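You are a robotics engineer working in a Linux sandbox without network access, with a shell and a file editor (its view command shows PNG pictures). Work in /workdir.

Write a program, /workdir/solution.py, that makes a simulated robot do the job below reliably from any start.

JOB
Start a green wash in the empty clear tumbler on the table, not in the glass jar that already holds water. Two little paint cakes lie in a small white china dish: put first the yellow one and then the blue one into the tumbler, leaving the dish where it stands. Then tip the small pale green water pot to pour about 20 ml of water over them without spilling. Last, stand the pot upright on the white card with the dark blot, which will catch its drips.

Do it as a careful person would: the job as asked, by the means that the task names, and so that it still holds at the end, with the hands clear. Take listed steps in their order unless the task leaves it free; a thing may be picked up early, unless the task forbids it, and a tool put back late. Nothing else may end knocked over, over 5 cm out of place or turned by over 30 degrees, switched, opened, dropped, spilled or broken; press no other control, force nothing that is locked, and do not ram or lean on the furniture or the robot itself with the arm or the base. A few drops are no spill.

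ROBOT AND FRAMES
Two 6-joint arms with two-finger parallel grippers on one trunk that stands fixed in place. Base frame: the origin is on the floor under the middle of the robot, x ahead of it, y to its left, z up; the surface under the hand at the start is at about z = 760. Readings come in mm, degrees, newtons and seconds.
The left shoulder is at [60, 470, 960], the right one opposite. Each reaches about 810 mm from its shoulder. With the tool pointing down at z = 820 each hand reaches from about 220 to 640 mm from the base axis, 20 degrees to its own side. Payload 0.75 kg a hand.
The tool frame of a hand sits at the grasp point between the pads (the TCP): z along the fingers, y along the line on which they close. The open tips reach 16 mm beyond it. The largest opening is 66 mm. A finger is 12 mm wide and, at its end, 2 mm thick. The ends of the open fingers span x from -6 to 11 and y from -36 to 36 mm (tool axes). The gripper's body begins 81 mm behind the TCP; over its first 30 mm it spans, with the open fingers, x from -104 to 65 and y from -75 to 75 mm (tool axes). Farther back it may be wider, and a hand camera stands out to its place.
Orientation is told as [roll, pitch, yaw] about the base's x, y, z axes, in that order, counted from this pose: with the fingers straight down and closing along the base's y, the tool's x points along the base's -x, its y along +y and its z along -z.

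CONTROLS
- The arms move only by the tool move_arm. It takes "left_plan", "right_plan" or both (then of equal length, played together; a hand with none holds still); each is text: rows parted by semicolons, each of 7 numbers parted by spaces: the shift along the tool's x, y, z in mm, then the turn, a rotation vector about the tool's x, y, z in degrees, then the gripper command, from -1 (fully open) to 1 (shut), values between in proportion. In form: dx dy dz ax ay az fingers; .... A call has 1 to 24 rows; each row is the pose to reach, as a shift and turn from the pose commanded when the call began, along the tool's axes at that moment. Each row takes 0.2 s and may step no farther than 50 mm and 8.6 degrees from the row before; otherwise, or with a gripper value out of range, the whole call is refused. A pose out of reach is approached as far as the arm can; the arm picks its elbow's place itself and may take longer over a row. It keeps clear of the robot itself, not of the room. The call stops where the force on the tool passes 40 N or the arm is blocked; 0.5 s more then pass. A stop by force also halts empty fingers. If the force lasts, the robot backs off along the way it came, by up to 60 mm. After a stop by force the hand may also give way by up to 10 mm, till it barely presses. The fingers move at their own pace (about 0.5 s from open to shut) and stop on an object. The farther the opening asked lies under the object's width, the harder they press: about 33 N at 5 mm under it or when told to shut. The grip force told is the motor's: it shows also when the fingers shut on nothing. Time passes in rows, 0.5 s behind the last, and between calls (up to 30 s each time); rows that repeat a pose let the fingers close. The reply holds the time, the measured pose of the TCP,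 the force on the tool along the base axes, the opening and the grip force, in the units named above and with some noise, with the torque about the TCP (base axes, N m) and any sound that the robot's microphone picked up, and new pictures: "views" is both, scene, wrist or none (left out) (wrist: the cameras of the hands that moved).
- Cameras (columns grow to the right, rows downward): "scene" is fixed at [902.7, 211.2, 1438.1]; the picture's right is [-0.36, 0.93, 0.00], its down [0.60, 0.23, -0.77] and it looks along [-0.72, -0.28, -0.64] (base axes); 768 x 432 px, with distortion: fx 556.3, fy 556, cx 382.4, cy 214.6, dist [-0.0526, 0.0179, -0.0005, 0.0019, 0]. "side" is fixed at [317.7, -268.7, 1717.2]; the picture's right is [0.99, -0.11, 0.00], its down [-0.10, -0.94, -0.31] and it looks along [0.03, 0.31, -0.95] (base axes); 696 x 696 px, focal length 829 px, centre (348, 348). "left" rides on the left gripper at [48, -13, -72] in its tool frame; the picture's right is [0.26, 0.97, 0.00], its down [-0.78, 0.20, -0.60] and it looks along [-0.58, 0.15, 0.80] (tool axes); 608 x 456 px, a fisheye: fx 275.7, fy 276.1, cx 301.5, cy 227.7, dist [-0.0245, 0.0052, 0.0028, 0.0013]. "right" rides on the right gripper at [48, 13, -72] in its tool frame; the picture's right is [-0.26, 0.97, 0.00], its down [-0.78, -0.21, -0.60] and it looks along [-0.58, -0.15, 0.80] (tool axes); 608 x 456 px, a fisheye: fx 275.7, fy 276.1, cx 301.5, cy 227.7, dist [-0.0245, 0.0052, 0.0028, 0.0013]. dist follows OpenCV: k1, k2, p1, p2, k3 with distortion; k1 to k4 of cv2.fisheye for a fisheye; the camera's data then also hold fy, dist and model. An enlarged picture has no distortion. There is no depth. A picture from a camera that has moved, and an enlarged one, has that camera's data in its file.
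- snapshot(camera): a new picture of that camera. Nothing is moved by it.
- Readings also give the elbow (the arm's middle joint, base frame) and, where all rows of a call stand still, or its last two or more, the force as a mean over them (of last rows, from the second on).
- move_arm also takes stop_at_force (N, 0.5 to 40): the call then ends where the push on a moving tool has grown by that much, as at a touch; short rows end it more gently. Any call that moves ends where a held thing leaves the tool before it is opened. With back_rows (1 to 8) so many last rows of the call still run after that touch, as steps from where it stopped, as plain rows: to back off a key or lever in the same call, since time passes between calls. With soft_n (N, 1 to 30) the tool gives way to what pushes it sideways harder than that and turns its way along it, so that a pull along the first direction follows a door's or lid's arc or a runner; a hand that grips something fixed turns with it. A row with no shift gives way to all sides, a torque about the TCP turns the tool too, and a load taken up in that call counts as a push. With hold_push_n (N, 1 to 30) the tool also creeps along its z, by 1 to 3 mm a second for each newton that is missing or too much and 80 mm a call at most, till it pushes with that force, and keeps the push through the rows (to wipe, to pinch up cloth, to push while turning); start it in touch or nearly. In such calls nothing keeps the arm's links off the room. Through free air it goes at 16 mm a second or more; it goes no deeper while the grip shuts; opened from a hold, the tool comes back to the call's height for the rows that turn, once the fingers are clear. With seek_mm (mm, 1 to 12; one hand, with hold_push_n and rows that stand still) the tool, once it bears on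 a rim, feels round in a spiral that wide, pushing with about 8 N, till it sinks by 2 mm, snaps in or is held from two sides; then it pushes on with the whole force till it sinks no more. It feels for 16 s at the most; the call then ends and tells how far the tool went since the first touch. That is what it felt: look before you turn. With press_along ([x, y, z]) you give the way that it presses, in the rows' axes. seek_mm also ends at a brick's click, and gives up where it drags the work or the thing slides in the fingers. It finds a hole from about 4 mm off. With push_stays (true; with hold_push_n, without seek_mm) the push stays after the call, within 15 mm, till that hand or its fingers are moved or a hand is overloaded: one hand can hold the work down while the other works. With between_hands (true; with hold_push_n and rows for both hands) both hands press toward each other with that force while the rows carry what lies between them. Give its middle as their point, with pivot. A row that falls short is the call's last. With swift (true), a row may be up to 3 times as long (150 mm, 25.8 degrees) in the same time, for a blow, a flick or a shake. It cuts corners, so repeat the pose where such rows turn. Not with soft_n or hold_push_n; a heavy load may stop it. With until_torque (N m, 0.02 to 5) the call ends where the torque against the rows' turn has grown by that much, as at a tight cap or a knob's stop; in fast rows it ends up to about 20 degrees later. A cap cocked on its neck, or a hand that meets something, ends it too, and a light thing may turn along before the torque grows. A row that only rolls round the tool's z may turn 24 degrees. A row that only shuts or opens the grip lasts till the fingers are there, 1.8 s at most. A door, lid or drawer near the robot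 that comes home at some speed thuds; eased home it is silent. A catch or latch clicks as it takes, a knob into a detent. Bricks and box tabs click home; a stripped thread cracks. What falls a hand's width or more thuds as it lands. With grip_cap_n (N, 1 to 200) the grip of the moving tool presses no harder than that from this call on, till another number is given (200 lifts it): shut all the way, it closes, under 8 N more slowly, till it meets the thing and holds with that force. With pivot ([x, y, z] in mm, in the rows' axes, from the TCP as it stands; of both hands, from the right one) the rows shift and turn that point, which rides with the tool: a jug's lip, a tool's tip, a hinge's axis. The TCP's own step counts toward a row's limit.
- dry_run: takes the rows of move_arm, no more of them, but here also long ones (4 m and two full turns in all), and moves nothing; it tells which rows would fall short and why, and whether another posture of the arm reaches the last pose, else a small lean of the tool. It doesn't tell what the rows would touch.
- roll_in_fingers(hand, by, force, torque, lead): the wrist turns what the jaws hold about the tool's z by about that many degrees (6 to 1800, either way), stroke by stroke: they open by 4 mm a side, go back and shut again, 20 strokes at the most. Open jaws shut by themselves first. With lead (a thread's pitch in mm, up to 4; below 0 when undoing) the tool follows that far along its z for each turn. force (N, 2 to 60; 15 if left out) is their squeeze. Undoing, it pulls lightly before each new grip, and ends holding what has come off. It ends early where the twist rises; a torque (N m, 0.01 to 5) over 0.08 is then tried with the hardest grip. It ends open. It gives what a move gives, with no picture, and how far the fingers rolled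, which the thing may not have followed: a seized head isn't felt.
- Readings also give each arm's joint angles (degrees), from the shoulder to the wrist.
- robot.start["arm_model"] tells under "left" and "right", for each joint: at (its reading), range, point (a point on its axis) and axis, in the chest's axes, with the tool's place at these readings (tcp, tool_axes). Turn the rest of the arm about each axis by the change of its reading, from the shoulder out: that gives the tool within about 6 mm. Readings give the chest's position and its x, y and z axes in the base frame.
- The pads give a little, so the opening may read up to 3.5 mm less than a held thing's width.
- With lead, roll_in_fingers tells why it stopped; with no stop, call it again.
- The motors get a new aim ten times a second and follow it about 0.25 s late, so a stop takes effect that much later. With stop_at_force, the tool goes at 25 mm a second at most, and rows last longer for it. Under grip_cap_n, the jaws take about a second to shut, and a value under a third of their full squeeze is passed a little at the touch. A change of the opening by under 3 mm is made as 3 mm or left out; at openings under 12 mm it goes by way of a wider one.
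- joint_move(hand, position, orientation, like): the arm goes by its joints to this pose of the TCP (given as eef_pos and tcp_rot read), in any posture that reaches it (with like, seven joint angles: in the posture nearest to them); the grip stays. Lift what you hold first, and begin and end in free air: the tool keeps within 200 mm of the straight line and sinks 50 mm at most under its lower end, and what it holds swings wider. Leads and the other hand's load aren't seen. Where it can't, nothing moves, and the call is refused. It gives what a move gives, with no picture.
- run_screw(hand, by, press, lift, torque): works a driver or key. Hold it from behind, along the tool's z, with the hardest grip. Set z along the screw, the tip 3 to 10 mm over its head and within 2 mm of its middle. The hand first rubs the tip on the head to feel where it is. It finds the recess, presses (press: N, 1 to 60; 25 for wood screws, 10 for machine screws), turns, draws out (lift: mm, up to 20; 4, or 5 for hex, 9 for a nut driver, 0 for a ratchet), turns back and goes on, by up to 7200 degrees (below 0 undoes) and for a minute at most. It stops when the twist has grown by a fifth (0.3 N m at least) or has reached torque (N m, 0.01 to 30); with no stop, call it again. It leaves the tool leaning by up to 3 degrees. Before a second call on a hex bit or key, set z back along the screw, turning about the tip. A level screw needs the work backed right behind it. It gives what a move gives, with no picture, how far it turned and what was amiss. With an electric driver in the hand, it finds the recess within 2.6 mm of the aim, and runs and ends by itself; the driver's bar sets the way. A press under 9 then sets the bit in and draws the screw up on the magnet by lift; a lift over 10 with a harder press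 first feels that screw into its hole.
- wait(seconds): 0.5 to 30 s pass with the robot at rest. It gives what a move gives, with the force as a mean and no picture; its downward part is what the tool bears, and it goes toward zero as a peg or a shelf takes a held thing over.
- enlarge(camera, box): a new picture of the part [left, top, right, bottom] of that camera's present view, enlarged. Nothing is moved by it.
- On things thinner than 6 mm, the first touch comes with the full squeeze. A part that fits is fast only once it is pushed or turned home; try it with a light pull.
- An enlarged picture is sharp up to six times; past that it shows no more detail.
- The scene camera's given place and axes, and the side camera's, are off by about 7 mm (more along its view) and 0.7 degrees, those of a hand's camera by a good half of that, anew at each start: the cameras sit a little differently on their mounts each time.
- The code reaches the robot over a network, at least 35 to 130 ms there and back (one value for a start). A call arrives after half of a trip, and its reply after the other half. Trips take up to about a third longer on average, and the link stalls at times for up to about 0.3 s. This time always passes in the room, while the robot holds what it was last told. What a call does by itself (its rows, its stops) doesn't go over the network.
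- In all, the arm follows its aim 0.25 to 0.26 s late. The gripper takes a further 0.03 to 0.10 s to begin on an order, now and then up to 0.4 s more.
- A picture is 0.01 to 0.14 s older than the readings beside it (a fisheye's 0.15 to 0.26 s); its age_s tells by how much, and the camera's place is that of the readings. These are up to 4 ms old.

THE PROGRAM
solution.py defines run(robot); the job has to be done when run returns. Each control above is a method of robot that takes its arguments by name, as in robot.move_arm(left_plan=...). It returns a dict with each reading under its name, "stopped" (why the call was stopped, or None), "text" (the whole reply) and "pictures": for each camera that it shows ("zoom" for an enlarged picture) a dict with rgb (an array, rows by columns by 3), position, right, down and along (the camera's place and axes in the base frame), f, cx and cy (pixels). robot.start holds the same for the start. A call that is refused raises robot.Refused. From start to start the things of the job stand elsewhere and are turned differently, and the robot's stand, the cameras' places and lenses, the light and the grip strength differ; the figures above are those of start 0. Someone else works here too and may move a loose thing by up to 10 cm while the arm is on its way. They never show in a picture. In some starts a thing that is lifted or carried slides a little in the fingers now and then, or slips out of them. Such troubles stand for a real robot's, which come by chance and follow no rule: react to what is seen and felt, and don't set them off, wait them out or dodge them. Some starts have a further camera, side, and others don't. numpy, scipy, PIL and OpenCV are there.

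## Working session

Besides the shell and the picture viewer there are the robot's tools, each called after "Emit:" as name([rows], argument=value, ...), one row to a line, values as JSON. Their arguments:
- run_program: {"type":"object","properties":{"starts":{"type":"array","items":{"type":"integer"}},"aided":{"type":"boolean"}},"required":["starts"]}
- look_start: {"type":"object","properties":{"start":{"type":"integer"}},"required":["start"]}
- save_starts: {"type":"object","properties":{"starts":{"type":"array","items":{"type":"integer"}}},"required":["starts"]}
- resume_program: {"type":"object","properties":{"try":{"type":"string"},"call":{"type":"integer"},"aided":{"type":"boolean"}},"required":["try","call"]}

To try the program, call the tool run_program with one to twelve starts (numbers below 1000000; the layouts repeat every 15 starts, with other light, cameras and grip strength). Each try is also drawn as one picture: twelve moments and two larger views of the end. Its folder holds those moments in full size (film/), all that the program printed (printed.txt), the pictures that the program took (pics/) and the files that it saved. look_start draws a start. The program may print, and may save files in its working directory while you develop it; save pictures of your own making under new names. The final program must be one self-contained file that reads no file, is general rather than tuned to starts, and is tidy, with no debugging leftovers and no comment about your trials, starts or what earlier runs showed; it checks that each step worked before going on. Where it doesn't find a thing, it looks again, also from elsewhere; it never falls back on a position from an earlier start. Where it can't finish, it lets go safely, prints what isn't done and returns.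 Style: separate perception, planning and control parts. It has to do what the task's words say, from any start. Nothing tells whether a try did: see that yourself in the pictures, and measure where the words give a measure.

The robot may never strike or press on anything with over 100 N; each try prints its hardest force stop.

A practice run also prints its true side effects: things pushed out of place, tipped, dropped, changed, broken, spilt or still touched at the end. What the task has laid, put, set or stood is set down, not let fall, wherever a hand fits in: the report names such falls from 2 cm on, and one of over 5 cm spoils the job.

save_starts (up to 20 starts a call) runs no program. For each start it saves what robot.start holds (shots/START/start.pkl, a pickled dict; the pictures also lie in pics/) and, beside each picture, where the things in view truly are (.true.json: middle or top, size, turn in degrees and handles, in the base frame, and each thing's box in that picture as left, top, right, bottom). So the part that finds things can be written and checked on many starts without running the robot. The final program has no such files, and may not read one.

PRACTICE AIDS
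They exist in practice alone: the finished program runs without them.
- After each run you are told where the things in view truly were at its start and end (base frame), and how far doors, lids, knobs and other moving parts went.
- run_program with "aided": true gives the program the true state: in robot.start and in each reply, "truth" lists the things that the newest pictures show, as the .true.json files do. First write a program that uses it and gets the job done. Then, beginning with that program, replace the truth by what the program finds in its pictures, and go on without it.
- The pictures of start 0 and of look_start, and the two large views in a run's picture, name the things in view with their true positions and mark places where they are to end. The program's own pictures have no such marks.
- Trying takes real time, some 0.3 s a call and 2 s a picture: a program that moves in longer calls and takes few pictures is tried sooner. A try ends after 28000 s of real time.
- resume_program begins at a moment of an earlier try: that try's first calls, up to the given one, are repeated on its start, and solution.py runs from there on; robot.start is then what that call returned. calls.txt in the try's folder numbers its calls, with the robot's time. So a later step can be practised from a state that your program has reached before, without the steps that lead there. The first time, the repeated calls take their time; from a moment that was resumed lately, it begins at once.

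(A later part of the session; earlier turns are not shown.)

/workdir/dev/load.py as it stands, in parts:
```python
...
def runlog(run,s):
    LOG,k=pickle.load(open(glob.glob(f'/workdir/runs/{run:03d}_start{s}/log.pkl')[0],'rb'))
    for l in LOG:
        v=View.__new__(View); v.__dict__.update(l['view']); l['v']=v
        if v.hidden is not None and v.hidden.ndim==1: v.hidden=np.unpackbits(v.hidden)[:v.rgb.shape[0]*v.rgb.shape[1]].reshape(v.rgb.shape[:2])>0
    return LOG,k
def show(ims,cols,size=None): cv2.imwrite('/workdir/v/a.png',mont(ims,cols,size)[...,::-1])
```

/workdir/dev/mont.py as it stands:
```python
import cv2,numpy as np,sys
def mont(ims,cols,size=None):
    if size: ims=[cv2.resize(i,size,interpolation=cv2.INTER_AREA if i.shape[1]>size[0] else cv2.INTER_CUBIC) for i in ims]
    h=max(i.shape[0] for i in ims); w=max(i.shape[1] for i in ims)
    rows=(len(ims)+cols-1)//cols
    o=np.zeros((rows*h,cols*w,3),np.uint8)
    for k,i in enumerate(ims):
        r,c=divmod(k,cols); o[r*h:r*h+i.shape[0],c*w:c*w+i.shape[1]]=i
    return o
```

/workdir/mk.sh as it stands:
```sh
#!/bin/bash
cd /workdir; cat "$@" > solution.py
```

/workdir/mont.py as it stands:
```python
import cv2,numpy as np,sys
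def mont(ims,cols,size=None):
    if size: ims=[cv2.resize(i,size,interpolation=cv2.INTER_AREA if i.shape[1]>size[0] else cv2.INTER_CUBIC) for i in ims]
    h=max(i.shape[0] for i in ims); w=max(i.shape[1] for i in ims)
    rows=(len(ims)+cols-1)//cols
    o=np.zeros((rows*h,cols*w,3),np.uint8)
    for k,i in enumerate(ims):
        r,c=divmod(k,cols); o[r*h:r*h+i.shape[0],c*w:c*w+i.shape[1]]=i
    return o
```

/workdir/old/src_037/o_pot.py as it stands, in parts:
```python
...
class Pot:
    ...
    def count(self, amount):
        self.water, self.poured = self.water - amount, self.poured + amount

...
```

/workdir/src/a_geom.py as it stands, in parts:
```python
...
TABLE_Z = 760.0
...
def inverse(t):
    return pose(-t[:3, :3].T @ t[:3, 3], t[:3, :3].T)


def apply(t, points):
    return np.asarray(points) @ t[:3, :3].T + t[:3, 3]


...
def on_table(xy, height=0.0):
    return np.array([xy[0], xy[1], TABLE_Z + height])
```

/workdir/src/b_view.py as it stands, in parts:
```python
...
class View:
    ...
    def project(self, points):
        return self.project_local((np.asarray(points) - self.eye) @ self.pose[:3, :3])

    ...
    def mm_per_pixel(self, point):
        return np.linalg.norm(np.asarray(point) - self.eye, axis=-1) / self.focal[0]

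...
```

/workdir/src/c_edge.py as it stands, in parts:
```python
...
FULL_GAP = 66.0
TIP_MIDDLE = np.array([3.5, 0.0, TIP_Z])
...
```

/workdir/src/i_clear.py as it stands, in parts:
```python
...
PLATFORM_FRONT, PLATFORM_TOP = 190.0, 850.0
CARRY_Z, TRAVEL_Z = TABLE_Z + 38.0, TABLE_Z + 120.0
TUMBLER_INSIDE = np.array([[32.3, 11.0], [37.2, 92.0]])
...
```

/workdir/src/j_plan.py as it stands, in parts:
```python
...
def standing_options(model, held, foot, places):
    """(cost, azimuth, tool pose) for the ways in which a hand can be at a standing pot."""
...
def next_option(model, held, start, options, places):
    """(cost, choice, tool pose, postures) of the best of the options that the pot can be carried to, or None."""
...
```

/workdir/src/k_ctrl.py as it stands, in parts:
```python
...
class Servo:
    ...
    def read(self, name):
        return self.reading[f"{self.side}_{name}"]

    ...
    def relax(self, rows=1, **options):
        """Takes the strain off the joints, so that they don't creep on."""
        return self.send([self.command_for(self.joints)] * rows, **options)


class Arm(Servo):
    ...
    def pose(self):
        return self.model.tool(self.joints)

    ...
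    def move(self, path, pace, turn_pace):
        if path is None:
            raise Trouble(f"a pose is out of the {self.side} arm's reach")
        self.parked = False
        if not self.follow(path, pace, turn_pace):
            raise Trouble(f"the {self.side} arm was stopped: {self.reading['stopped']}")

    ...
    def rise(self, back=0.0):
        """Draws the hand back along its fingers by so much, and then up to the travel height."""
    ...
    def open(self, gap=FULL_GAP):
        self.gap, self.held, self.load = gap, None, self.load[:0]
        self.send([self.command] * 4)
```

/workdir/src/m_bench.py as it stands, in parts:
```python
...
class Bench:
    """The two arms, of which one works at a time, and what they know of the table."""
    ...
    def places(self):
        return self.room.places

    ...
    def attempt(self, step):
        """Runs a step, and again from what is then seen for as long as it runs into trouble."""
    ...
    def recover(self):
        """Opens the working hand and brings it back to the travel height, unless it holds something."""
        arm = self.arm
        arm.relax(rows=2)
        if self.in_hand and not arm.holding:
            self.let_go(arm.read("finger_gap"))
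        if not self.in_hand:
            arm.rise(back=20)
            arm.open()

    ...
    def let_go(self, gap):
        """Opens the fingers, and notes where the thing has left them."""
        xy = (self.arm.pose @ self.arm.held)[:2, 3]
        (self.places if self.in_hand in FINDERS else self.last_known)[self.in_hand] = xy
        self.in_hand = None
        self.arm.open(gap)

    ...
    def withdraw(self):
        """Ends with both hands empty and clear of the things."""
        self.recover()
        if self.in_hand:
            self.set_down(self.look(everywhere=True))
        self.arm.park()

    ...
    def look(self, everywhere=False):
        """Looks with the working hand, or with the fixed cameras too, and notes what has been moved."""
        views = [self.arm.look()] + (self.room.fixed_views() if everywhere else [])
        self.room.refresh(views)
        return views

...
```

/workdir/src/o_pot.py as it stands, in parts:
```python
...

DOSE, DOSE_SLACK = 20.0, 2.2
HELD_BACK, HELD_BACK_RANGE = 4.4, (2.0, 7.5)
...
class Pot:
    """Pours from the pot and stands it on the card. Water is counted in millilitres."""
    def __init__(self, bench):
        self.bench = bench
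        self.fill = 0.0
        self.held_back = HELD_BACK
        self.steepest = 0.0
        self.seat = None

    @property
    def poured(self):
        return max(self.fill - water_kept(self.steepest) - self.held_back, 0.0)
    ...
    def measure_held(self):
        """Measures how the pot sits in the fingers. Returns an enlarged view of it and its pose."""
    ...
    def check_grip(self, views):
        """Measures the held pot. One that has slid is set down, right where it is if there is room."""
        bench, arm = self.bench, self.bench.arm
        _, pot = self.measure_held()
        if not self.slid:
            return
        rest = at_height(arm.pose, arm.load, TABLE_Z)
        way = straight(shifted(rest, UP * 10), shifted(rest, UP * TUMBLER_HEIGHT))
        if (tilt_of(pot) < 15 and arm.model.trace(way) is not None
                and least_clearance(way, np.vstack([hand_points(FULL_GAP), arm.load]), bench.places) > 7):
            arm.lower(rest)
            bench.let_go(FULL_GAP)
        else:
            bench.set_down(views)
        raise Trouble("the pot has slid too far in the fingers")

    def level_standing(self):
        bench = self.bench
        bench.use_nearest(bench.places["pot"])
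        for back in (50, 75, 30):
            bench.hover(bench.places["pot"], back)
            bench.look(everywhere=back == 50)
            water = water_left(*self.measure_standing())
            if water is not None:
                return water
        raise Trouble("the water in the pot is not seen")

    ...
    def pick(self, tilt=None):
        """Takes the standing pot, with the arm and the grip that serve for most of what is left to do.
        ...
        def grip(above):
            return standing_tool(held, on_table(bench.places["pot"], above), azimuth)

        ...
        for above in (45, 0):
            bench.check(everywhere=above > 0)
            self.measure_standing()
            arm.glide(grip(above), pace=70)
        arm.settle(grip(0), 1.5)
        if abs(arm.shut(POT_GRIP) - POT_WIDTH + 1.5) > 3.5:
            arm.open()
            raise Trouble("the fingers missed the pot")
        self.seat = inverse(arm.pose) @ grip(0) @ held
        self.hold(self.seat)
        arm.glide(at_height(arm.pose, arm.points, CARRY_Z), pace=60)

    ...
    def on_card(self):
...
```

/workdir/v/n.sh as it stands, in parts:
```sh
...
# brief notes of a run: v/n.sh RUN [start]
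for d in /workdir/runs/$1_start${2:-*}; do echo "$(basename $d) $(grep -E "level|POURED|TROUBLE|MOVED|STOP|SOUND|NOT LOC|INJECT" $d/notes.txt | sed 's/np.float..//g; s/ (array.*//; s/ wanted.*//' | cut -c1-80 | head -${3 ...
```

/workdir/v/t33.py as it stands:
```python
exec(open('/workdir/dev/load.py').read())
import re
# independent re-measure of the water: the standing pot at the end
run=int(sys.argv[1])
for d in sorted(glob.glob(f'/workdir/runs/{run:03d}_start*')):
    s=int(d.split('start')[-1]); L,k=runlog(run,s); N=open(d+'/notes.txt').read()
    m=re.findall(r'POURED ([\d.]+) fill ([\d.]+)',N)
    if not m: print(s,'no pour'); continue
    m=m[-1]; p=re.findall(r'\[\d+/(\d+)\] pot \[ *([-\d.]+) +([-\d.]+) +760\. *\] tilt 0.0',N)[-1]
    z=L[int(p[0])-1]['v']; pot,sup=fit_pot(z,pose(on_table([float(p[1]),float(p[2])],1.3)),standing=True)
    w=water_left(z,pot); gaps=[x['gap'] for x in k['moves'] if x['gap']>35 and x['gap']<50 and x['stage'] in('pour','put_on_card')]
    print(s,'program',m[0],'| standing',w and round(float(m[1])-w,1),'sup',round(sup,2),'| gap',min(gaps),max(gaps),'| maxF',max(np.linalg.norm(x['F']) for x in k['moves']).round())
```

```bash
cd /workdir && python3 v/t33.py 42; grep -nE "=====|STOP|SOUND|TROUBLE|level|POURED|shut|MOVED|INJECT|open |tip " runs/042_start53/notes.txt | sed -n '/pour/,$p' | sed 's/np.float..//g' | cut -c1-170; echo; grep -nE "=====|STOP|SOUND|TROUBLE|level|POURED|shut|MOVED|INJECT|open |tip " runs/042_start54/notes.txt | sed -n '/pour/,$p' | sed 's/np.float..//g' | cut -c1-170
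```

```text
45 program 20.17 | standing 19.6 sup 0.88 | gap 45.9 46.2 | maxF 36.0
47 program 21.39 | standing 20.9 sup 0.84 | gap 45.9 45.9 | maxF 34.0
53 program 20.38 | standing 20.5 sup 0.88 | gap 45.8 46.0 | maxF 32.0
54 program 18.56 | standing 20.9 sup 0.71 | gap 38.1 46.7 | maxF 35.0
57 program 19.87 | standing 19.8 sup 0.73 | gap 46.5 46.5 | maxF 33.0
83:[94/43] ===== pour clock 255.8 cpu 88.48
85:[97/46] level 34.81 0
90:[104/51] shut 46.0 tips [ 476.44 -130.66  776.96]
93:[107/54] STOP stopped in row 8 (right hand): the held thing left the tool; the commanded pose is now the measured one
94:[107/54] TROUBLE the right arm was stopped: stopped in row 8 (right hand): the held thing left the tool; the commanded pose is now the measured one
95:[109/54] open 3.9 tips [401.44 -72.29 818.37]
96:[110/54] STOP stopped in row 4 (right hand): the held thing left the tool; the commanded pose is now the measured one
97:[110/54] TROUBLE the right arm was stopped: stopped in row 4 (right hand): the held thing left the tool; the commanded pose is now the measured one
98:[113/54] open 66.0 tips [405.82 -96.36 880.93]
101:[116/57] level 34.81 0
106:[123/62] shut 45.8 tips [409.31 -83.88 778.2 ]
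109:[126/65] INJECT carried tumbler (40, -30)
110:[127/67] MOVED tumbler [410.68 -34.33] [369.68  -4.33]
111:[127/67] TROUBLE the tumbler has been moved
116:[132/73] tip ((104.88217193361231), -1, 0.0) to 0 got 0.12 lip [395.04 -61.07 904.57] clock 357.2
120:[134/75] tip ((104.88217193361231), -1, 0.0) to 41.44 got 41.09 lip [359.74 -11.93 899.28] clock 364.6
124:[136/77] tip ((104.88217193361231), -1, 0.0) to 76.36 got 76.37 lip [369.8  -17.14 874.86] clock 372.5
127:[139/79] tip ((104.88217193361231), -1, 0.0) to 0 got 0.31 lip [379.24 -90.32 905.92] clock 388.1
129:[140/81] level 14.43 0
130:[140/81] POURED 20.38 fill 34.81 tilt 75.81 hb 3.7
131:[140/81] ===== put_on_card clock 389.1 cpu 119.9
140:[148/90] open 65.8 tips [ 345.53 -129.97  779.4 ]
141:[149/90] INJECT stood card (40, 0)
142:[152/92] MOVED card [ 388.72 -141.66] [ 350.72 -139.66]
145:[152/93] ===== withdraw clock 419.8 cpu 131.06
146:[154/93] open 65.8 tips [ 307.6  -179.8   877.91]

93:[101/55] ===== pour clock 274.1 cpu 95.62
95:[104/59] level 35.1 0
100:[111/65] shut 46.1 tips [ 480.82 -111.95  778.51]
115:[117/69] open 65.9 tips [ 481.71 -111.58  801.98]
116:[117/69] TROUBLE the pot has slid too far in the fingers
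117:[120/69] open 65.9 tips [ 482.24 -125.08  885.07]
120:[123/73] level 35.1 0
126:[131/79] shut 46.7 tips [ 478.72 -111.66  776.33]
131:[136/87] tip ((100.70849475702352), -1, 0.08) to 0 got 0.13 lip [404.64 -87.14 906.76] clock 373.2
135:[138/89] tip ((100.70849475702352), -1, 0.08) to 41.19 got 41.21 lip [389.91 -22.05 899.2 ] clock 380.7
139:[140/91] tip ((100.70849475702352), -1, 0.08) to 75.87 got 75.41 lip [395.2  -28.63 873.9 ] clock 387.8
142:[143/93] tip ((100.70849475702352), -1, 0.08) to 0 got 0.34 lip [ 404.24 -105.3   905.48] clock 402.8
144:[144/95] level 16.54 0
145:[144/95] POURED 18.56 fill 35.1 tilt 75.8 hb 5.8
146:[144/95] ===== put_on_card clock 403.8 cpu 127.56
156:[153/107] open 65.9 tips [ 368.69 -168.63  779.13]
159:[156/111] ===== withdraw clock 436.1 cpu 139.19
160:[158/111] open 65.9 tips [ 340.76 -212.33  882.69]
```

View /workdir/runs/042_start53/film.png

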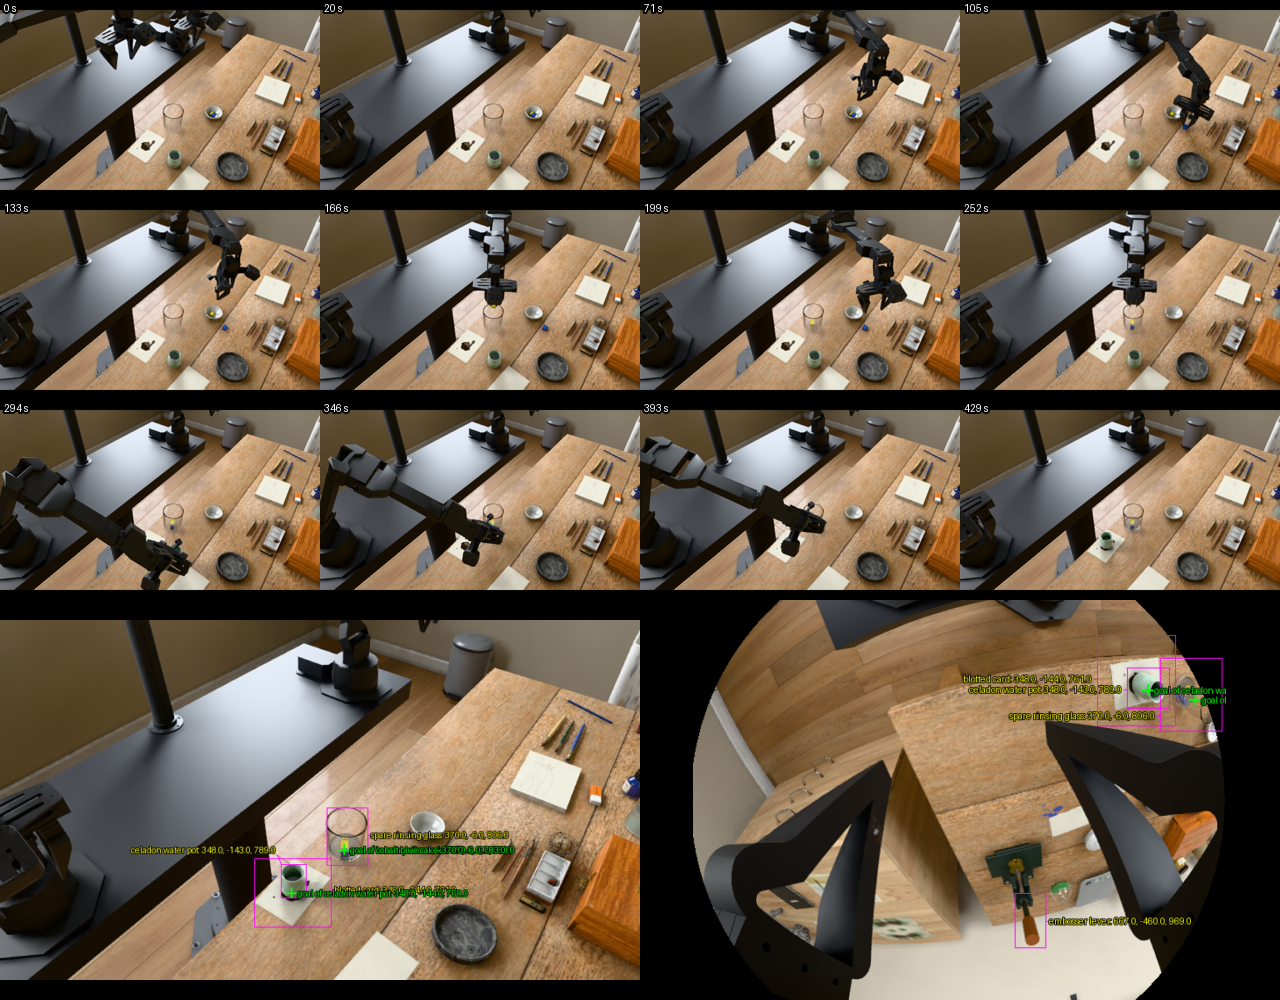

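```bash
cd /workdir && cat > v/t44.py <<'E'
exec(open('/workdir/dev/load.py').read())
L,k=runlog(40,47)
ims=[]
for i in range(72,79): print(i,L[i]['tag'],L[i]['n'])
def zoomed(v,p,r=70):
    c=v.project(p).astype(int); h=int(r/v.mm_per_pixel(p)); im=np.pad(v.rgb,((300,300),(300,300),(0,0)))
    return cv2.resize(im[c[1]+300-h:c[1]+300+h,c[0]+300-h:c[0]+300+h],(450,450),interpolation=cv2.INTER_CUBIC)
tips=apply(k['moves'][138]['pose'],TIP_MIDDLE); print(tips)
ims=[zoomed(L[74]['v'],tips,45),zoomed(L[75]['v'],tips),cv2.resize(L[76]['v'].rgb,(450,450))]
L,k=runlog(42,54)
for i in (94,): ims.append(cv2.resize(L[i]['v'].rgb,(450,450)))
show(ims,4)
E
python3 v/t44.py; sed -n 126,146p runs/042_start54/notes.txt | sed 's/np.float..//g' | cut -c1-150
```

```text
72 fixed 137
73 zoom 137
74 look 140
75 fixed 140
76 zoom 140
77 look 142
78 fixed 142
[360.79 -23.43 818.66]
[131/79] shut 46.7 tips [ 478.72 -111.66  776.33]
[132/79] glide [ 478.72 -111.66  814.33] miss [ 1.02 -0.12 -1.22] 0.14 F [-0.6, -0.5, -9.6]
[133/83] pot [ 476.93 -120.08  794.63] tilt 0.83 sup 0.64 from guess [ 0.12  1.5  -2.52] 0.84
[135/87] pot [421.25 -96.19 796.39] tilt 0.95 sup 0.62 from guess [-0.54 -0.04  0.16] 0.59
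[136/87] glide [421.4  -83.72 869.47] miss [1.77 0.77 1.11] 0.13 F [7.0, 3.3, -7.7]
[136/87] tip ((100.70849475702352), -1, 0.08) to 0 got 0.13 lip [404.64 -87.14 906.76] clock 373.2
[137/88] rim dark_line [400.59 -14.62] 38.76 0.85
[137/89] pot [423.85 -91.79 852.66] tilt 1.03 sup 0.77 from guess [ 0.04 -0.04  1.19] 1.16
[138/89] glide [412.55   8.2  883.07] miss [ 0.34  1.31 -0.77] 0.37 F [-13.7, -12.0, -0.1]
[138/89] tip ((100.70849475702352), -1, 0.08) to 41.19 got 41.21 lip [389.91 -22.05 899.2 ] clock 380.7
[139/90] rim dark_line [401.31 -15.02] 38.7 1.0
[139/91] pot [429.26  11.97 871.18] tilt 41.32 sup 0.73 from guess [-0.4  -0.15  0.02] 0.47
[140/91] glide [404.42  10.99 878.73] miss [-1.25 -0.46 -2.29] 0.58 F [13.3, 10.0, -5.7]
[140/91] tip ((100.70849475702352), -1, 0.08) to 75.87 got 75.41 lip [395.2  -28.63 873.9 ] clock 387.8
[141/93] pot [413.55  27.17 881.11] tilt 75.8 sup 0.65 from guess [-0.18 -0.01  0.02] 0.58
[143/93] glide [421.98 -82.94 868.21] miss [-1.74 -0.37 -0.04] 0.57 F [15.6, 9.1, -5.3]
[143/93] tip ((100.70849475702352), -1, 0.08) to 0 got 0.34 lip [ 404.24 -105.3   905.48] clock 402.8
[144/95] pot [422.76 -91.94 849.77] tilt 1.91 sup 0.61 from guess [ 0.47 -0.31 -2.13] 1.06
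[144/95] level 16.54 0
[144/95] POURED 18.56 fill 35.1 tilt 75.8 hb 5.8
[144/95] ===== put_on_card clock 403.8 cpu 127.56
```

View /workdir/v/a.png

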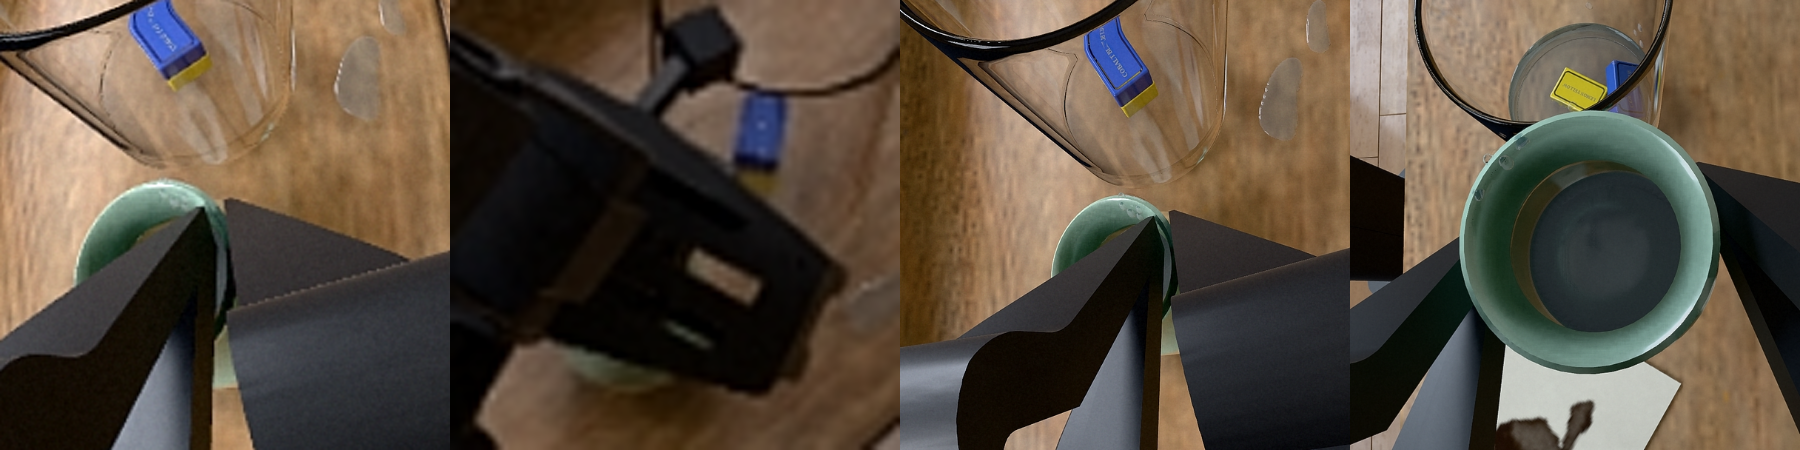

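```bash
cd /workdir && cat dev/state.py; cat dev/p3.py; grep -n "" runs/041_start62/calls.txt | sed -n 135,156p | cut -c1-150; grep -nE "shut 4|=====" runs/041_start62/notes.txt runs/041_start68/notes.txt | cut -c1-120
```

```text
class _P(pickle.Pickler):
    def persistent_id(self,o):
        if o is _ROBOT[0]: return 'robot'
        if isinstance(o,type) and globals().get(o.__name__) is o and o.__name__ in('Bench','Arm','Room','View','TableMap','Linkage','Pot','Cakes'): return o.__name__
class _U(pickle.Unpickler):
    def persistent_load(self,n): return _ROBOT[0] if n=='robot' else globals()[n]
_ROBOT=[None]
def freeze(robot,o,name='state.pkl'):
    _ROBOT[0]=robot; _P(open(name,'wb'),2).dump(o)
def thaw(robot,path):
    _ROBOT[0]=robot; return _U(open(path,'rb')).load()
LIP_SETBACK=-14.0; END=74; PACE=25; WAIT=3
def _run(robot):
    bench,pot,style=thaw(robot,'/workdir/runs/031_start8/state.pkl'); arm=bench.arm; L=bench.arms[0]
    bench.places['tumbler']=bench.places['tumbler']+[110,-50]
    pot.tip(style,42,25); arm.look(); pot.measure_held()
    pot.tip(style,END,PACE)
    robot.wait(seconds=WAIT); arm.look(); pot.measure_held()
    pot.tip(style,0,40); arm.look(); p,z=pot.measure_held(); water_level(z,p)
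135:135 271.8 s move_arm
136:136 273.6 s move_arm
137:137 274.6 s move_arm
138:138 275.5 s snapshot
139:139 275.6 s snapshot
140:140 276.4 s enlarge
141:141 278.8 s move_arm
142:142 279.8 s move_arm
143:143 280.6 s snapshot
144:144 280.7 s snapshot
145:145 281.5 s enlarge
146:146 283.6 s move_arm
147:147 284.6 s move_arm
148:148 285.6 s enlarge
149:149 289.9 s move_arm
150:150 291.1 s move_arm
151:151 292.4 s enlarge
152:152 297.3 s move_arm
153:153 300.9 s wait
154:154 301.9 s move_arm
155:155 302.9 s enlarge
156:156 307.7 s move_arm
runs/041_start62/notes.txt:1:[0/0] ===== survey clock 0.0 cpu 0.74
runs/041_start62/notes.txt:3:[10/4] ===== <lambda> clock 20.3 cpu 36.82
runs/041_start62/notes.txt:55:[62/31] ===== <lambda> clock 168.0 cpu 62.85
runs/041_start62/notes.txt:80:[92/49] ===== pour clock 238.5 cpu 77.68
runs/041_start62/notes.txt:87:[102/59] shut 46.4 tips [440.84 -43.57 776.71]
runs/041_start62/notes.txt:107:[115/75] ===== put_on_card clock 313.3 cpu 91.9
runs/041_start62/notes.txt:119:[127/91] ===== withdraw clock 347.8 cpu 103.78
runs/041_start68/notes.txt:1:[0/0] ===== survey clock 0.0 cpu 0.8
runs/041_start68/notes.txt:3:[10/4] ===== <lambda> clock 20.9 cpu 36.38
runs/041_start68/notes.txt:57:[66/31] ===== <lambda> clock 179.4 cpu 62.49
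runs/041_start68/notes.txt:86:[100/49] ===== pour clock 255.0 cpu 77.46
runs/041_start68/notes.txt:93:[110/59] shut 46.1 tips [ 477.1  -130.34  777.81]
runs/041_start68/notes.txt:113:[123/75] ===== put_on_card clock 330.6 cpu 91.65
runs/041_start68/notes.txt:125:[135/91] ===== withdraw clock 363.5 cpu 103.75
```

```bash
cd /workdir && python3 - <<'E'
def sub(f,a,b,n=1):
    s=open(f).read(); assert s.count(a)==n,(f,a,s.count(a)); open(f,'w').write(s.replace(a,b))
sub('src/m_bench.py','''            self.let_go(arm.read("finger_gap"))
''','''            self.let_go(arm.read("finger_gap") + 18)
''')
sub('src/o_pot.py','DOSE, DOSE_SLACK = 20.0, 2.2','DOSE, DOSE_SLACK = 20.0, 2.8')
sub('src/o_pot.py','''        self.seat = None

''','''        self.seat = None
        self.stood = False

''')
sub('src/o_pot.py','''        self.seat = inverse(arm.pose) @ grip(0) @ held
''','''        self.seat, self.stood = inverse(arm.pose) @ grip(0) @ held, False
''')
sub('src/o_pot.py','''        bench.let_go(FULL_GAP)
        arm.rise()
''','''        self.stood = True
        bench.let_go(FULL_GAP)
        arm.rise()
''')
sub('src/o_pot.py','''        bench = self.bench
        if bench.in_hand is None and self.on_card():
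            return
        if bench.in_hand is None:
            self.pick()
''','''        if self.stood and self.on_card():
            return
        if self.bench.in_hand is None:
            self.pick()
''')
E
cat > dev/drop.py <<'E'

# ---- deliberate releases during the low carry (dev only)
class Tap:
    def __init__(s,r): s.r=r; s.row=None
    def __getattr__(s,n): return getattr(s.r,n)
    def move_arm(s,**k):
        if s.row:
            key=[x for x in k if x.endswith('plan')][0]; rows=k[key].split(';')
            if len(rows)>4:
                n=min(s.row,len(rows)-3); rows=rows[:n+2]
                rows[n]=' '.join(rows[n].split()[:6]+['-0.55']); rows[n+1]=' '.join(rows[n].split()[:6]+['1'])
                k[key]=';'.join(rows); s.row=None; r=dict(s.r.move_arm(**k)); r['stopped']='released'; return r
        return s.r.move_arm(**k)
def _run(robot):
    global CARRY_Z
    tap=Tap(robot); bench=Bench(tap); pot=Pot(bench); bench.attempt(bench.survey)
    w=pot.level_standing(); home=bench.places['pot'].copy()
    for trial,(h,row) in enumerate([(46,4),(38,4),(46,6),(38,6),(46,5),(38,5),(46,7),(38,7)]):
        CARRY_Z=TABLE_Z+h
        bench.attempt(lambda:pot.pick()); arm=bench.arm
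        here=bench.places.get('pot',arm.pose[:2,3])
        goal=bench.places['card'] if np.linalg.norm(here-home)<np.linalg.norm(here-bench.places['card']) else home
        foot=on_table(goal)
        arm.look(); pot.measure_held()
        ch=next_option(arm.model,arm.held,arm.pose,standing_options(arm.model,arm.held,foot,bench.places),bench.places)
        tap.row=row
        try: arm.move(ch[3],100,30)
        except Trouble: pass
        arm.relax(rows=3); g=arm.read('finger_gap'); z=apply(arm.pose,TIP_MIDDLE)[2]; at=(arm.pose@arm.held)[:2,3]
        if arm.holding: print(h,row,'still held',g); bench.attempt(bench.withdraw); continue
        bench.recover()
        try: w2=bench.attempt(pot.level_standing)
        except Trouble as t: print(h,row,'gap',g,'LOST',t); return
        print(h,row,'gap',g,'tips',round(z),'lost ml',round(w-w2,1),'off',np.linalg.norm(bench.places['pot']-at).round()); w=w2
    bench.withdraw()
E
./mk.sh src/*.py dev/dbg.py dev/drop.py; python3 -c "import solution"
```

```text
(no output)
```

Emit:
run_program(starts=[2,7,11])

```text
start 2: the program ran to its end; ended at 334 s after 185 calls; force stops 0; side effects: dropper jug tipped; spilled 28 ml or g; something was spilt; picture: runs/043_start2/film.png
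truly, at the start (base frame, mm): lemon yellow cake middle [370.0, 151.0, 768.0], turned -90.0 degrees; spare rinsing glass middle [338.0, 45.0, 806.0], turned -76.0 degrees; cobalt blue cake middle [381.0, 140.0, 776.0], turned -92.0 degrees; celadon water pot middle [440.0, -54.0, 787.0], turned -117.0 degrees; blotted card middle [351.0, -229.0, 761.0], turned 147.0 degrees; china tinting dish middle [375.0, 150.0, 772.0], turned -90.0 degrees; quill pen middle [534.0, 189.0, 763.0], turned -91.0 degrees; brown pencil stub middle [546.0, 183.0, 762.0], turned -92.0 degrees; fine red brush middle [559.0, 189.0, 761.0], turned -91.0 degrees; dip pen middle [575.0, 178.0, 764.0], turned -90.0 degrees; slant palette middle [626.0, 183.0, 772.0], turned -90.0 degrees; gilt ink stick middle [624.0, 103.0, 764.0], turned -90.0 degrees; gamboge lump middle [636.0, 170.0, 776.0], turned -90.0 degrees; right ribbon tab middle [628.0, 116.0, 763.0], turned to -1.0 degrees (shut 0.0, open 50.0); wooden cover middle [625.0, 181.0, 763.0], turned -90.0 degrees; natural sponge middle [625.0, 275.0, 779.0]
truly, at the end (base frame, mm): lemon yellow cake middle [370.0, 151.0, 768.0], turned -90.0 degrees; spare rinsing glass middle [338.0, 45.0, 806.0], turned -76.0 degrees; cobalt blue cake middle [381.0, 140.0, 776.0], turned -92.0 degrees; celadon water pot middle [358.0, -188.0, 785.0], turned -32.0 degrees; blotted card middle [351.0, -229.0, 761.0], turned 147.0 degrees; trial card middle [579.0, -185.0, 761.0], turned -94.0 degrees; embosser lever middle [567.0, -460.0, 969.0], turned to -0.0 degrees (shut 0.0, open 50.0); small presentation card middle [669.0, -310.0, 761.0], turned -84.0 degrees; china tinting dish middle [375.0, 150.0, 772.0], turned -90.0 degrees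; embossing die middle [632.0, -460.0, 817.0], slid to 0.0 (shut 0.0, open 12.0); watercolour block middle [532.0, 485.0, 765.0], turned -87.0 degrees; slate inkstone middle [664.0, -35.0, 770.0], turned -90.0 degrees; soapstone seal middle [734.0, -160.0, 794.0], turned -82.0 degrees; mop brush middle [485.0, 720.0, 765.0], turned 88.0 degrees; seal paste lid middle [749.0, -230.0, 783.0], turned -90.0 degrees; green round brush middle [517.0, 714.0, 764.0], turned 90.0 degrees
truly, parts that move: right ribbon tab turns from 0 (shut) to 50 (open) degrees: -1 at the start, -1 to -1 on the way, -1 at the end; left ribbon tab turns from 0 (shut) to 50 (open) degrees: -0 at the start, -0 to -0 on the way, -0 at the end; embosser lever turns from 0 (shut) to 50 (open) degrees: -0 at the start, -0 to -0 on the way, -0 at the end; embossing die slides from 0 (shut) to 12 (open) mm: 0 at the start, 0 to 0 on the way, 0 at the end; brass hook turns from 0 (shut) to 80 (open) degrees: -0 at the start, -0 to -0 on the way, -0 at the end
Trying again: the pot has been moved.
46 4 gap 0.0 tips 824 lost ml 0.3 off 15.0
38 4 gap 0.0 tips 817 lost ml 0.7 off 28.0
Trying again: the pot has been moved.
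46 6 gap 0.0 tips 825 lost ml -0.3 off 26.0
Trying again: the pot is not made out.
Trying again: the pot is not made out.
Trying again: the pot is not made out.
Trying again: the pot is not made out.
38 6 gap 0.0 LOST the pot is not made out

start 7: the program ran to its end; ended at 430 s after 245 calls; force stops 0; side effects: dropper jug tipped; spilled 34 ml or g; dropper jug was dropped, not set down; something was spilt; picture: runs/043_start7/film.png
truly, at the start (base frame, mm): lemon yellow cake middle [420.0, 201.0, 768.0], turned -90.0 degrees; spare rinsing glass middle [484.0, 50.0, 806.0], turned -140.0 degrees; cobalt blue cake middle [430.0, 190.0, 776.0], turned -92.0 degrees; celadon water pot middle [489.0, -167.0, 787.0], turned -155.0 degrees; blotted card middle [320.0, -171.0, 761.0], turned -129.0 degrees; china tinting dish middle [425.0, 200.0, 772.0], turned -90.0 degrees; trial card middle [600.0, -135.0, 761.0], turned -94.0 degrees; quill pen middle [584.0, 239.0, 763.0], turned -91.0 degrees; embosser lever middle [617.0, -410.0, 969.0], turned to -0.0 degrees (shut 0.0, open 50.0); brown pencil stub middle [596.0, 233.0, 762.0], turned -92.0 degrees; fine red brush middle [609.0, 239.0, 761.0], turned -91.0 degrees; dip pen middle [625.0, 228.0, 764.0], turned -90.0 degrees
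truly, at the end (base frame, mm): lemon yellow cake middle [420.0, 201.0, 768.0], turned -90.0 degrees; spare rinsing glass middle [484.0, 50.0, 806.0], turned -140.0 degrees; cobalt blue cake middle [430.0, 190.0, 776.0], turned -92.0 degrees; blotted card middle [320.0, -170.0, 761.0], turned -129.0 degrees; trial card middle [600.0, -135.0, 761.0], turned -94.0 degrees; embosser lever middle [617.0, -410.0, 969.0], turned to -0.0 degrees (shut 0.0, open 50.0); small presentation card middle [690.0, -260.0, 761.0], turned -84.0 degrees; china tinting dish middle [425.0, 200.0, 772.0], turned -90.0 degrees; watercolour block middle [582.0, 535.0, 765.0], turned -87.0 degrees; embossing die middle [682.0, -410.0, 817.0], slid to 0.0 (shut 0.0, open 12.0)
truly, parts that move: embosser lever turns from 0 (shut) to 50 (open) degrees: -0 at the start, -0 to -0 on the way, -0 at the end; right ribbon tab turns from 0 (shut) to 50 (open) degrees: -1 at the start, -1 to -1 on the way, -1 at the end; embossing die slides from 0 (shut) to 12 (open) mm: 0 at the start, 0 to 0 on the way, 0 at the end; left ribbon tab turns from 0 (shut) to 50 (open) degrees: -0 at the start, -0 to -0 on the way, -0 at the end; brass hook turns from 0 (shut) to 80 (open) degrees: -0 at the start, -0 to -0 on the way, -0 at the end
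46 4 gap 0.0 tips 827 lost ml -0.4 off 27.0
Trying again: the pot has been moved.
38 4 gap 0.0 tips 819 lost ml 0.3 off 25.0
46 6 gap 0.0 tips 826 lost ml -0.9 off 30.0
Trying again: the pot has been moved.
38 6 gap 0.0 tips 818 lost ml 1.0 off 25.0
Trying again: the pot has been moved.
46 5 gap 0.0 tips 826 lost ml -0.9 off 25.0
Trying again: the pot is not made out.
Trying again: the pot is not made out.
Trying again: the pot could not be found.
Trying again: the pot is not made out.
Trying again: the pot is not made out.
38 5 gap 0.0 LOST the pot is not made out

start 11: the program ran to its end; ended at 238 s after 117 calls; force stops 0; side effects: dropper jug tipped; spilled 29 ml or g; something was spilt; picture: runs/043_start11/film.png
truly, at the start (base frame, mm): lemon yellow cake middle [470.0, 151.0, 768.0], turned -90.0 degrees; spare rinsing glass middle [487.0, -1.0, 806.0], turned 67.0 degrees; cobalt blue cake middle [480.0, 140.0, 776.0], turned -92.0 degrees; celadon water pot middle [542.0, -132.0, 787.0], turned -137.0 degrees; blotted card middle [399.0, -224.0, 761.0], turned 3.0 degrees; china tinting dish middle [475.0, 150.0, 772.0], turned -90.0 degrees
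truly, at the end (base frame, mm): lemon yellow cake middle [470.0, 151.0, 768.0], turned -90.0 degrees; spare rinsing glass middle [487.0, -1.0, 806.0], turned 67.0 degrees; cobalt blue cake middle [480.0, 140.0, 776.0], turned -92.0 degrees; celadon water pot middle [635.0, -25.0, 784.0], turned 34.0 degrees; blotted card middle [399.0, -224.0, 761.0], turned 3.0 degrees; trial card middle [691.0, -185.0, 761.0], turned -94.0 degrees; slate inkstone middle [776.0, -35.0, 770.0], turned -90.0 degrees; gilt ink stick middle [724.0, 104.0, 764.0], turned -90.0 degrees; right ribbon tab middle [728.0, 116.0, 763.0], turned to -1.0 degrees (shut 0.0, open 50.0); china tinting dish middle [475.0, 150.0, 772.0], turned -90.0 degrees; brown pencil stub middle [646.0, 183.0, 762.0], turned -92.0 degrees; quill pen middle [634.0, 189.0, 763.0], turned -91.0 degrees; fine red brush middle [659.0, 189.0, 761.0], turned -91.0 degrees; dip pen middle [675.0, 178.0, 764.0], turned -90.0 degrees; soapstone seal middle [846.0, -160.0, 794.0], turned -82.0 degrees; gamboge lump middle [736.0, 170.0, 776.0], turned -90.0 degrees
truly, parts that move: right ribbon tab turns from 0 (shut) to 50 (open) degrees: -1 at the start, -1 to -1 on the way, -1 at the end; embosser lever turns from 0 (shut) to 50 (open) degrees: -0 at the start, -0 to -0 on the way, -0 at the end; embossing die slides from 0 (shut) to 12 (open) mm: 0 at the start, 0 to 0 on the way, 0 at the end; brass hook turns from 0 (shut) to 80 (open) degrees: -0 at the start, -0 to -0 on the way, -0 at the end
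46 4 gap 0.0 tips 825 lost ml 0.0 off 25.0
Trying again: the pot is not made out.
Trying again: the pot is not made out.
Trying again: the pot is not made out.
Trying again: the pot is not made out.
38 4 gap 0.0 LOST the pot is not made out
```

```bash
cd /workdir && sed -i 's/CARRY_Z, TRAVEL_Z = TABLE_Z + 38.0/CARRY_Z, TRAVEL_Z = TABLE_Z + 47.0/' src/i_clear.py && sed -i 's/enumerate(\[(46,4).*\]):/enumerate([(47,r) for r in (3,6,4,5,7,2,5,6,4,8,5,3)]):/' dev/drop.py && ./mk.sh src/*.py dev/dbg.py dev/drop.py; python3 -c "import solution"
```

```text
(no output)
```

Emit:
run_program(starts=[1,3,9])

```text
start 1: the program ran to its end; ended at 374 s after 211 calls; force stops 0; side effects: dropper jug tipped; spilled 29 ml or g; dropper jug was dropped, not set down; something was spilt; picture: runs/044_start1/film.png
truly, at the start (base frame, mm): lemon yellow cake middle [520.0, 201.0, 768.0], turned -90.0 degrees; spare rinsing glass middle [419.0, 74.0, 806.0], turned 163.0 degrees; cobalt blue cake middle [531.0, 190.0, 776.0], turned -92.0 degrees; celadon water pot middle [530.0, -172.0, 787.0], turned -67.0 degrees; blotted card middle [411.0, -115.0, 761.0], turned 119.0 degrees; china tinting dish middle [525.0, 200.0, 772.0], turned -90.0 degrees
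truly, at the end (base frame, mm): lemon yellow cake middle [520.0, 201.0, 768.0], turned -90.0 degrees; spare rinsing glass middle [419.0, 74.0, 806.0], turned 163.0 degrees; cobalt blue cake middle [531.0, 190.0, 776.0], turned -92.0 degrees; celadon water pot middle [469.0, -116.0, 784.0], turned -149.0 degrees; blotted card middle [408.0, -117.0, 761.0], turned 119.0 degrees; trial card middle [633.0, -135.0, 761.0], turned -94.0 degrees; small presentation card middle [723.0, -260.0, 761.0], turned -84.0 degrees; slate inkstone middle [718.0, 15.0, 770.0], turned -90.0 degrees; soapstone seal middle [788.0, -110.0, 794.0], turned -82.0 degrees; china tinting dish middle [525.0, 200.0, 772.0], turned -90.0 degrees; seal paste lid middle [803.0, -180.0, 783.0], turned -90.0 degrees; embosser lever middle [717.0, -410.0, 969.0], turned to -0.0 degrees (shut 0.0, open 50.0); embossing die middle [782.0, -410.0, 817.0], slid to 0.0 (shut 0.0, open 12.0)
truly, parts that move: right ribbon tab turns from 0 (shut) to 50 (open) degrees: -1 at the start, -1 to -1 on the way, -1 at the end; supply drawer slides from 0 (shut) to 320 (open) mm: 0 at the start, 0 to 0 on the way, 0 at the end; embosser lever turns from 0 (shut) to 50 (open) degrees: -0 at the start, -0 to -0 on the way, -0 at the end; embossing die slides from 0 (shut) to 12 (open) mm: 0 at the start, 0 to 0 on the way, 0 at the end
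47 3 gap 0.0 tips 825 lost ml 0.1 off 22.0
Trying again: the pot has been moved.
47 6 gap 0.0 tips 825 lost ml -1.6 off 19.0
47 4 gap 0.0 tips 826 lost ml -1.9 off 23.0
47 5 gap 0.0 tips 826 lost ml 1.4 off 13.0
Trying again: the pot is not made out.
Trying again: the pot is not made out.
Trying again: the pot is not made out.
Trying again: the pot is not made out.
47 7 gap 0.0 LOST the pot is not made out

start 3: the program crashed; ended at 430 s after 244 calls; force stops 0; side effects: dropper jug is still touched; picture: runs/044_start3/film.png
truly, at the start (base frame, mm): lemon yellow cake middle [370.0, 351.0, 768.0], turned -90.0 degrees; spare rinsing glass middle [286.0, 230.0, 806.0], turned -23.0 degrees; cobalt blue cake middle [380.0, 340.0, 776.0], turned -92.0 degrees; celadon water pot middle [438.0, 167.0, 787.0], turned 112.0 degrees; blotted card middle [304.0, 30.0, 761.0], turned 27.0 degrees; embosser lever middle [567.0, -260.0, 969.0], turned to -0.0 degrees (shut 0.0, open 50.0); china tinting dish middle [375.0, 350.0, 772.0], turned -90.0 degrees; embossing die middle [632.0, -260.0, 817.0], slid to 0.0 (shut 0.0, open 12.0); quill pen middle [534.0, 389.0, 763.0], turned -91.0 degrees; brown pencil stub middle [546.0, 383.0, 762.0], turned -92.0 degrees; fine red brush middle [559.0, 389.0, 761.0], turned -91.0 degrees; dip pen middle [575.0, 378.0, 764.0], turned -90.0 degrees
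truly, at the end (base frame, mm): lemon yellow cake middle [370.0, 351.0, 768.0], turned -90.0 degrees; spare rinsing glass middle [286.0, 230.0, 806.0], turned -23.0 degrees; cobalt blue cake middle [380.0, 340.0, 776.0], turned -92.0 degrees; celadon water pot middle [336.0, 26.0, 834.0], turned 57.0 degrees; blotted card middle [270.0, -33.0, 761.0], turned 26.0 degrees; trial card middle [550.0, 15.0, 761.0], turned -94.0 degrees; china tinting dish middle [375.0, 350.0, 772.0], turned -90.0 degrees; slate inkstone middle [635.0, 165.0, 770.0], turned -90.0 degrees; small presentation card middle [640.0, -110.0, 761.0], turned -84.0 degrees; soapstone seal middle [705.0, 40.0, 794.0], turned -82.0 degrees; seal paste lid middle [720.0, -30.0, 783.0], turned -90.0 degrees; embosser lever middle [567.0, -260.0, 969.0], turned to -0.0 degrees (shut 0.0, open 50.0); pot of red seal paste middle [720.0, -30.0, 772.0], turned -90.0 degrees; gilt ink stick middle [624.0, 304.0, 764.0], turned -90.0 degrees; quill pen middle [534.0, 389.0, 763.0], turned -91.0 degrees; embossing die middle [632.0, -260.0, 817.0], slid to 0.0 (shut 0.0, open 12.0)
truly, parts that move: embosser lever turns from 0 (shut) to 50 (open) degrees: -0 at the start, -0 to -0 on the way, -0 at the end; embossing die slides from 0 (shut) to 12 (open) mm: 0 at the start, 0 to 0 on the way, 0 at the end; right ribbon tab turns from 0 (shut) to 50 (open) degrees: -1 at the start, -1 to -1 on the way, -1 at the end
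Trying again: the pot has been moved.
47 3 gap 0.0 tips 825 lost ml 0.0 off 20.0
47 6 gap 0.0 tips 863 lost ml 0.3 off 29.0
47 4 gap 0.0 tips 864 lost ml 0.4 off 9.0
47 5 gap 0.0 tips 825 lost ml -0.1 off 27.0
47 7 gap 0.0 tips 827 lost ml 0.0 off 23.0
Trying again: the left arm was stopped: stopped in row 7 (left hand): the held thing left the tool; the commanded pose is now the measured one.
47 2 gap 0.0 tips 829 lost ml 0.4 off 20.0
47 5 gap 0.0 tips 826 lost ml 0.1 off 25.0
Traceback (most recent call last):
  File "solution.py", line 2421, in run
    try: _run(robot)
         ~~~~^^^^^^^
  File "solution.py", line 2449, in _run
    try: arm.move(ch[3],100,30)
                  ~~^^^
TypeError: 'NoneType' object is not subscriptable

start 9: the program ran to its end; ended at 683 s after 423 calls; force stops 0; side effects: none; picture: runs/044_start9/film.png
truly, at the start (base frame, mm): lemon yellow cake middle [470.0, 151.0, 768.0], turned -90.0 degrees; spare rinsing glass middle [400.0, -14.0, 806.0], turned -40.0 degrees; cobalt blue cake middle [480.0, 140.0, 776.0], turned -92.0 degrees; celadon water pot middle [479.0, -122.0, 787.0], turned 24.0 degrees; blotted card middle [372.0, -177.0, 761.0], turned 60.0 degrees; china tinting dish middle [475.0, 150.0, 772.0], turned -90.0 degrees; trial card middle [590.0, -185.0, 761.0], turned -94.0 degrees; quill pen middle [634.0, 189.0, 763.0], turned -91.0 degrees; brown pencil stub middle [646.0, 183.0, 762.0], turned -92.0 degrees
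truly, at the end (base frame, mm): lemon yellow cake middle [470.0, 151.0, 768.0], turned -90.0 degrees; spare rinsing glass middle [400.0, -14.0, 806.0], turned -40.0 degrees; cobalt blue cake middle [480.0, 140.0, 776.0], turned -92.0 degrees; celadon water pot middle [454.0, -144.0, 787.0], turned 13.0 degrees; blotted card middle [359.0, -181.0, 761.0], turned 62.0 degrees; embosser lever middle [667.0, -460.0, 969.0], turned to -0.0 degrees (shut 0.0, open 50.0)
truly, parts that move: right ribbon tab turns from 0 (shut) to 50 (open) degrees: -1 at the start, -1 to -1 on the way, -1 at the end; embosser lever turns from 0 (shut) to 50 (open) degrees: -0 at the start, -0 to -0 on the way, -0 at the end; embossing die slides from 0 (shut) to 12 (open) mm: 0 at the start, 0 to 0 on the way, 0 at the end
Trying again: the pot has been moved.
47 3 gap 0.0 tips 825 lost ml 0.7 off 23.0
47 6 gap 0.0 tips 824 lost ml -1.5 off 9.0
Trying again: the pot has been moved.
47 4 gap 0.0 tips 823 lost ml 0.1 off 24.0
Trying again: the pot has been moved.
47 5 gap 0.0 tips 823 lost ml 0.6 off 22.0
Trying again: the pot has been moved.
47 7 gap 0.0 tips 827 lost ml -0.9 off 17.0
Trying again: the pot has been moved.
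47 2 gap 0.0 tips 824 lost ml -0.1 off 18.0
Trying again: the pot has been moved.
47 5 gap 0.0 tips 822 lost ml 1.0 off 24.0
47 6 still held 46.3
47 4 gap 0.0 tips 822 lost ml 0.1 off 26.0
Trying again: the pot has been moved.
47 8 gap 0.0 tips 822 lost ml 0.0 off 20.0
Trying again: the pot is not made out.
47 5 gap 0.0 tips 828 lost ml 2.5 off 26.0
Trying again: the pot has been moved.
47 3 gap 0.0 tips 821 lost ml -2.5 off 27.0
```

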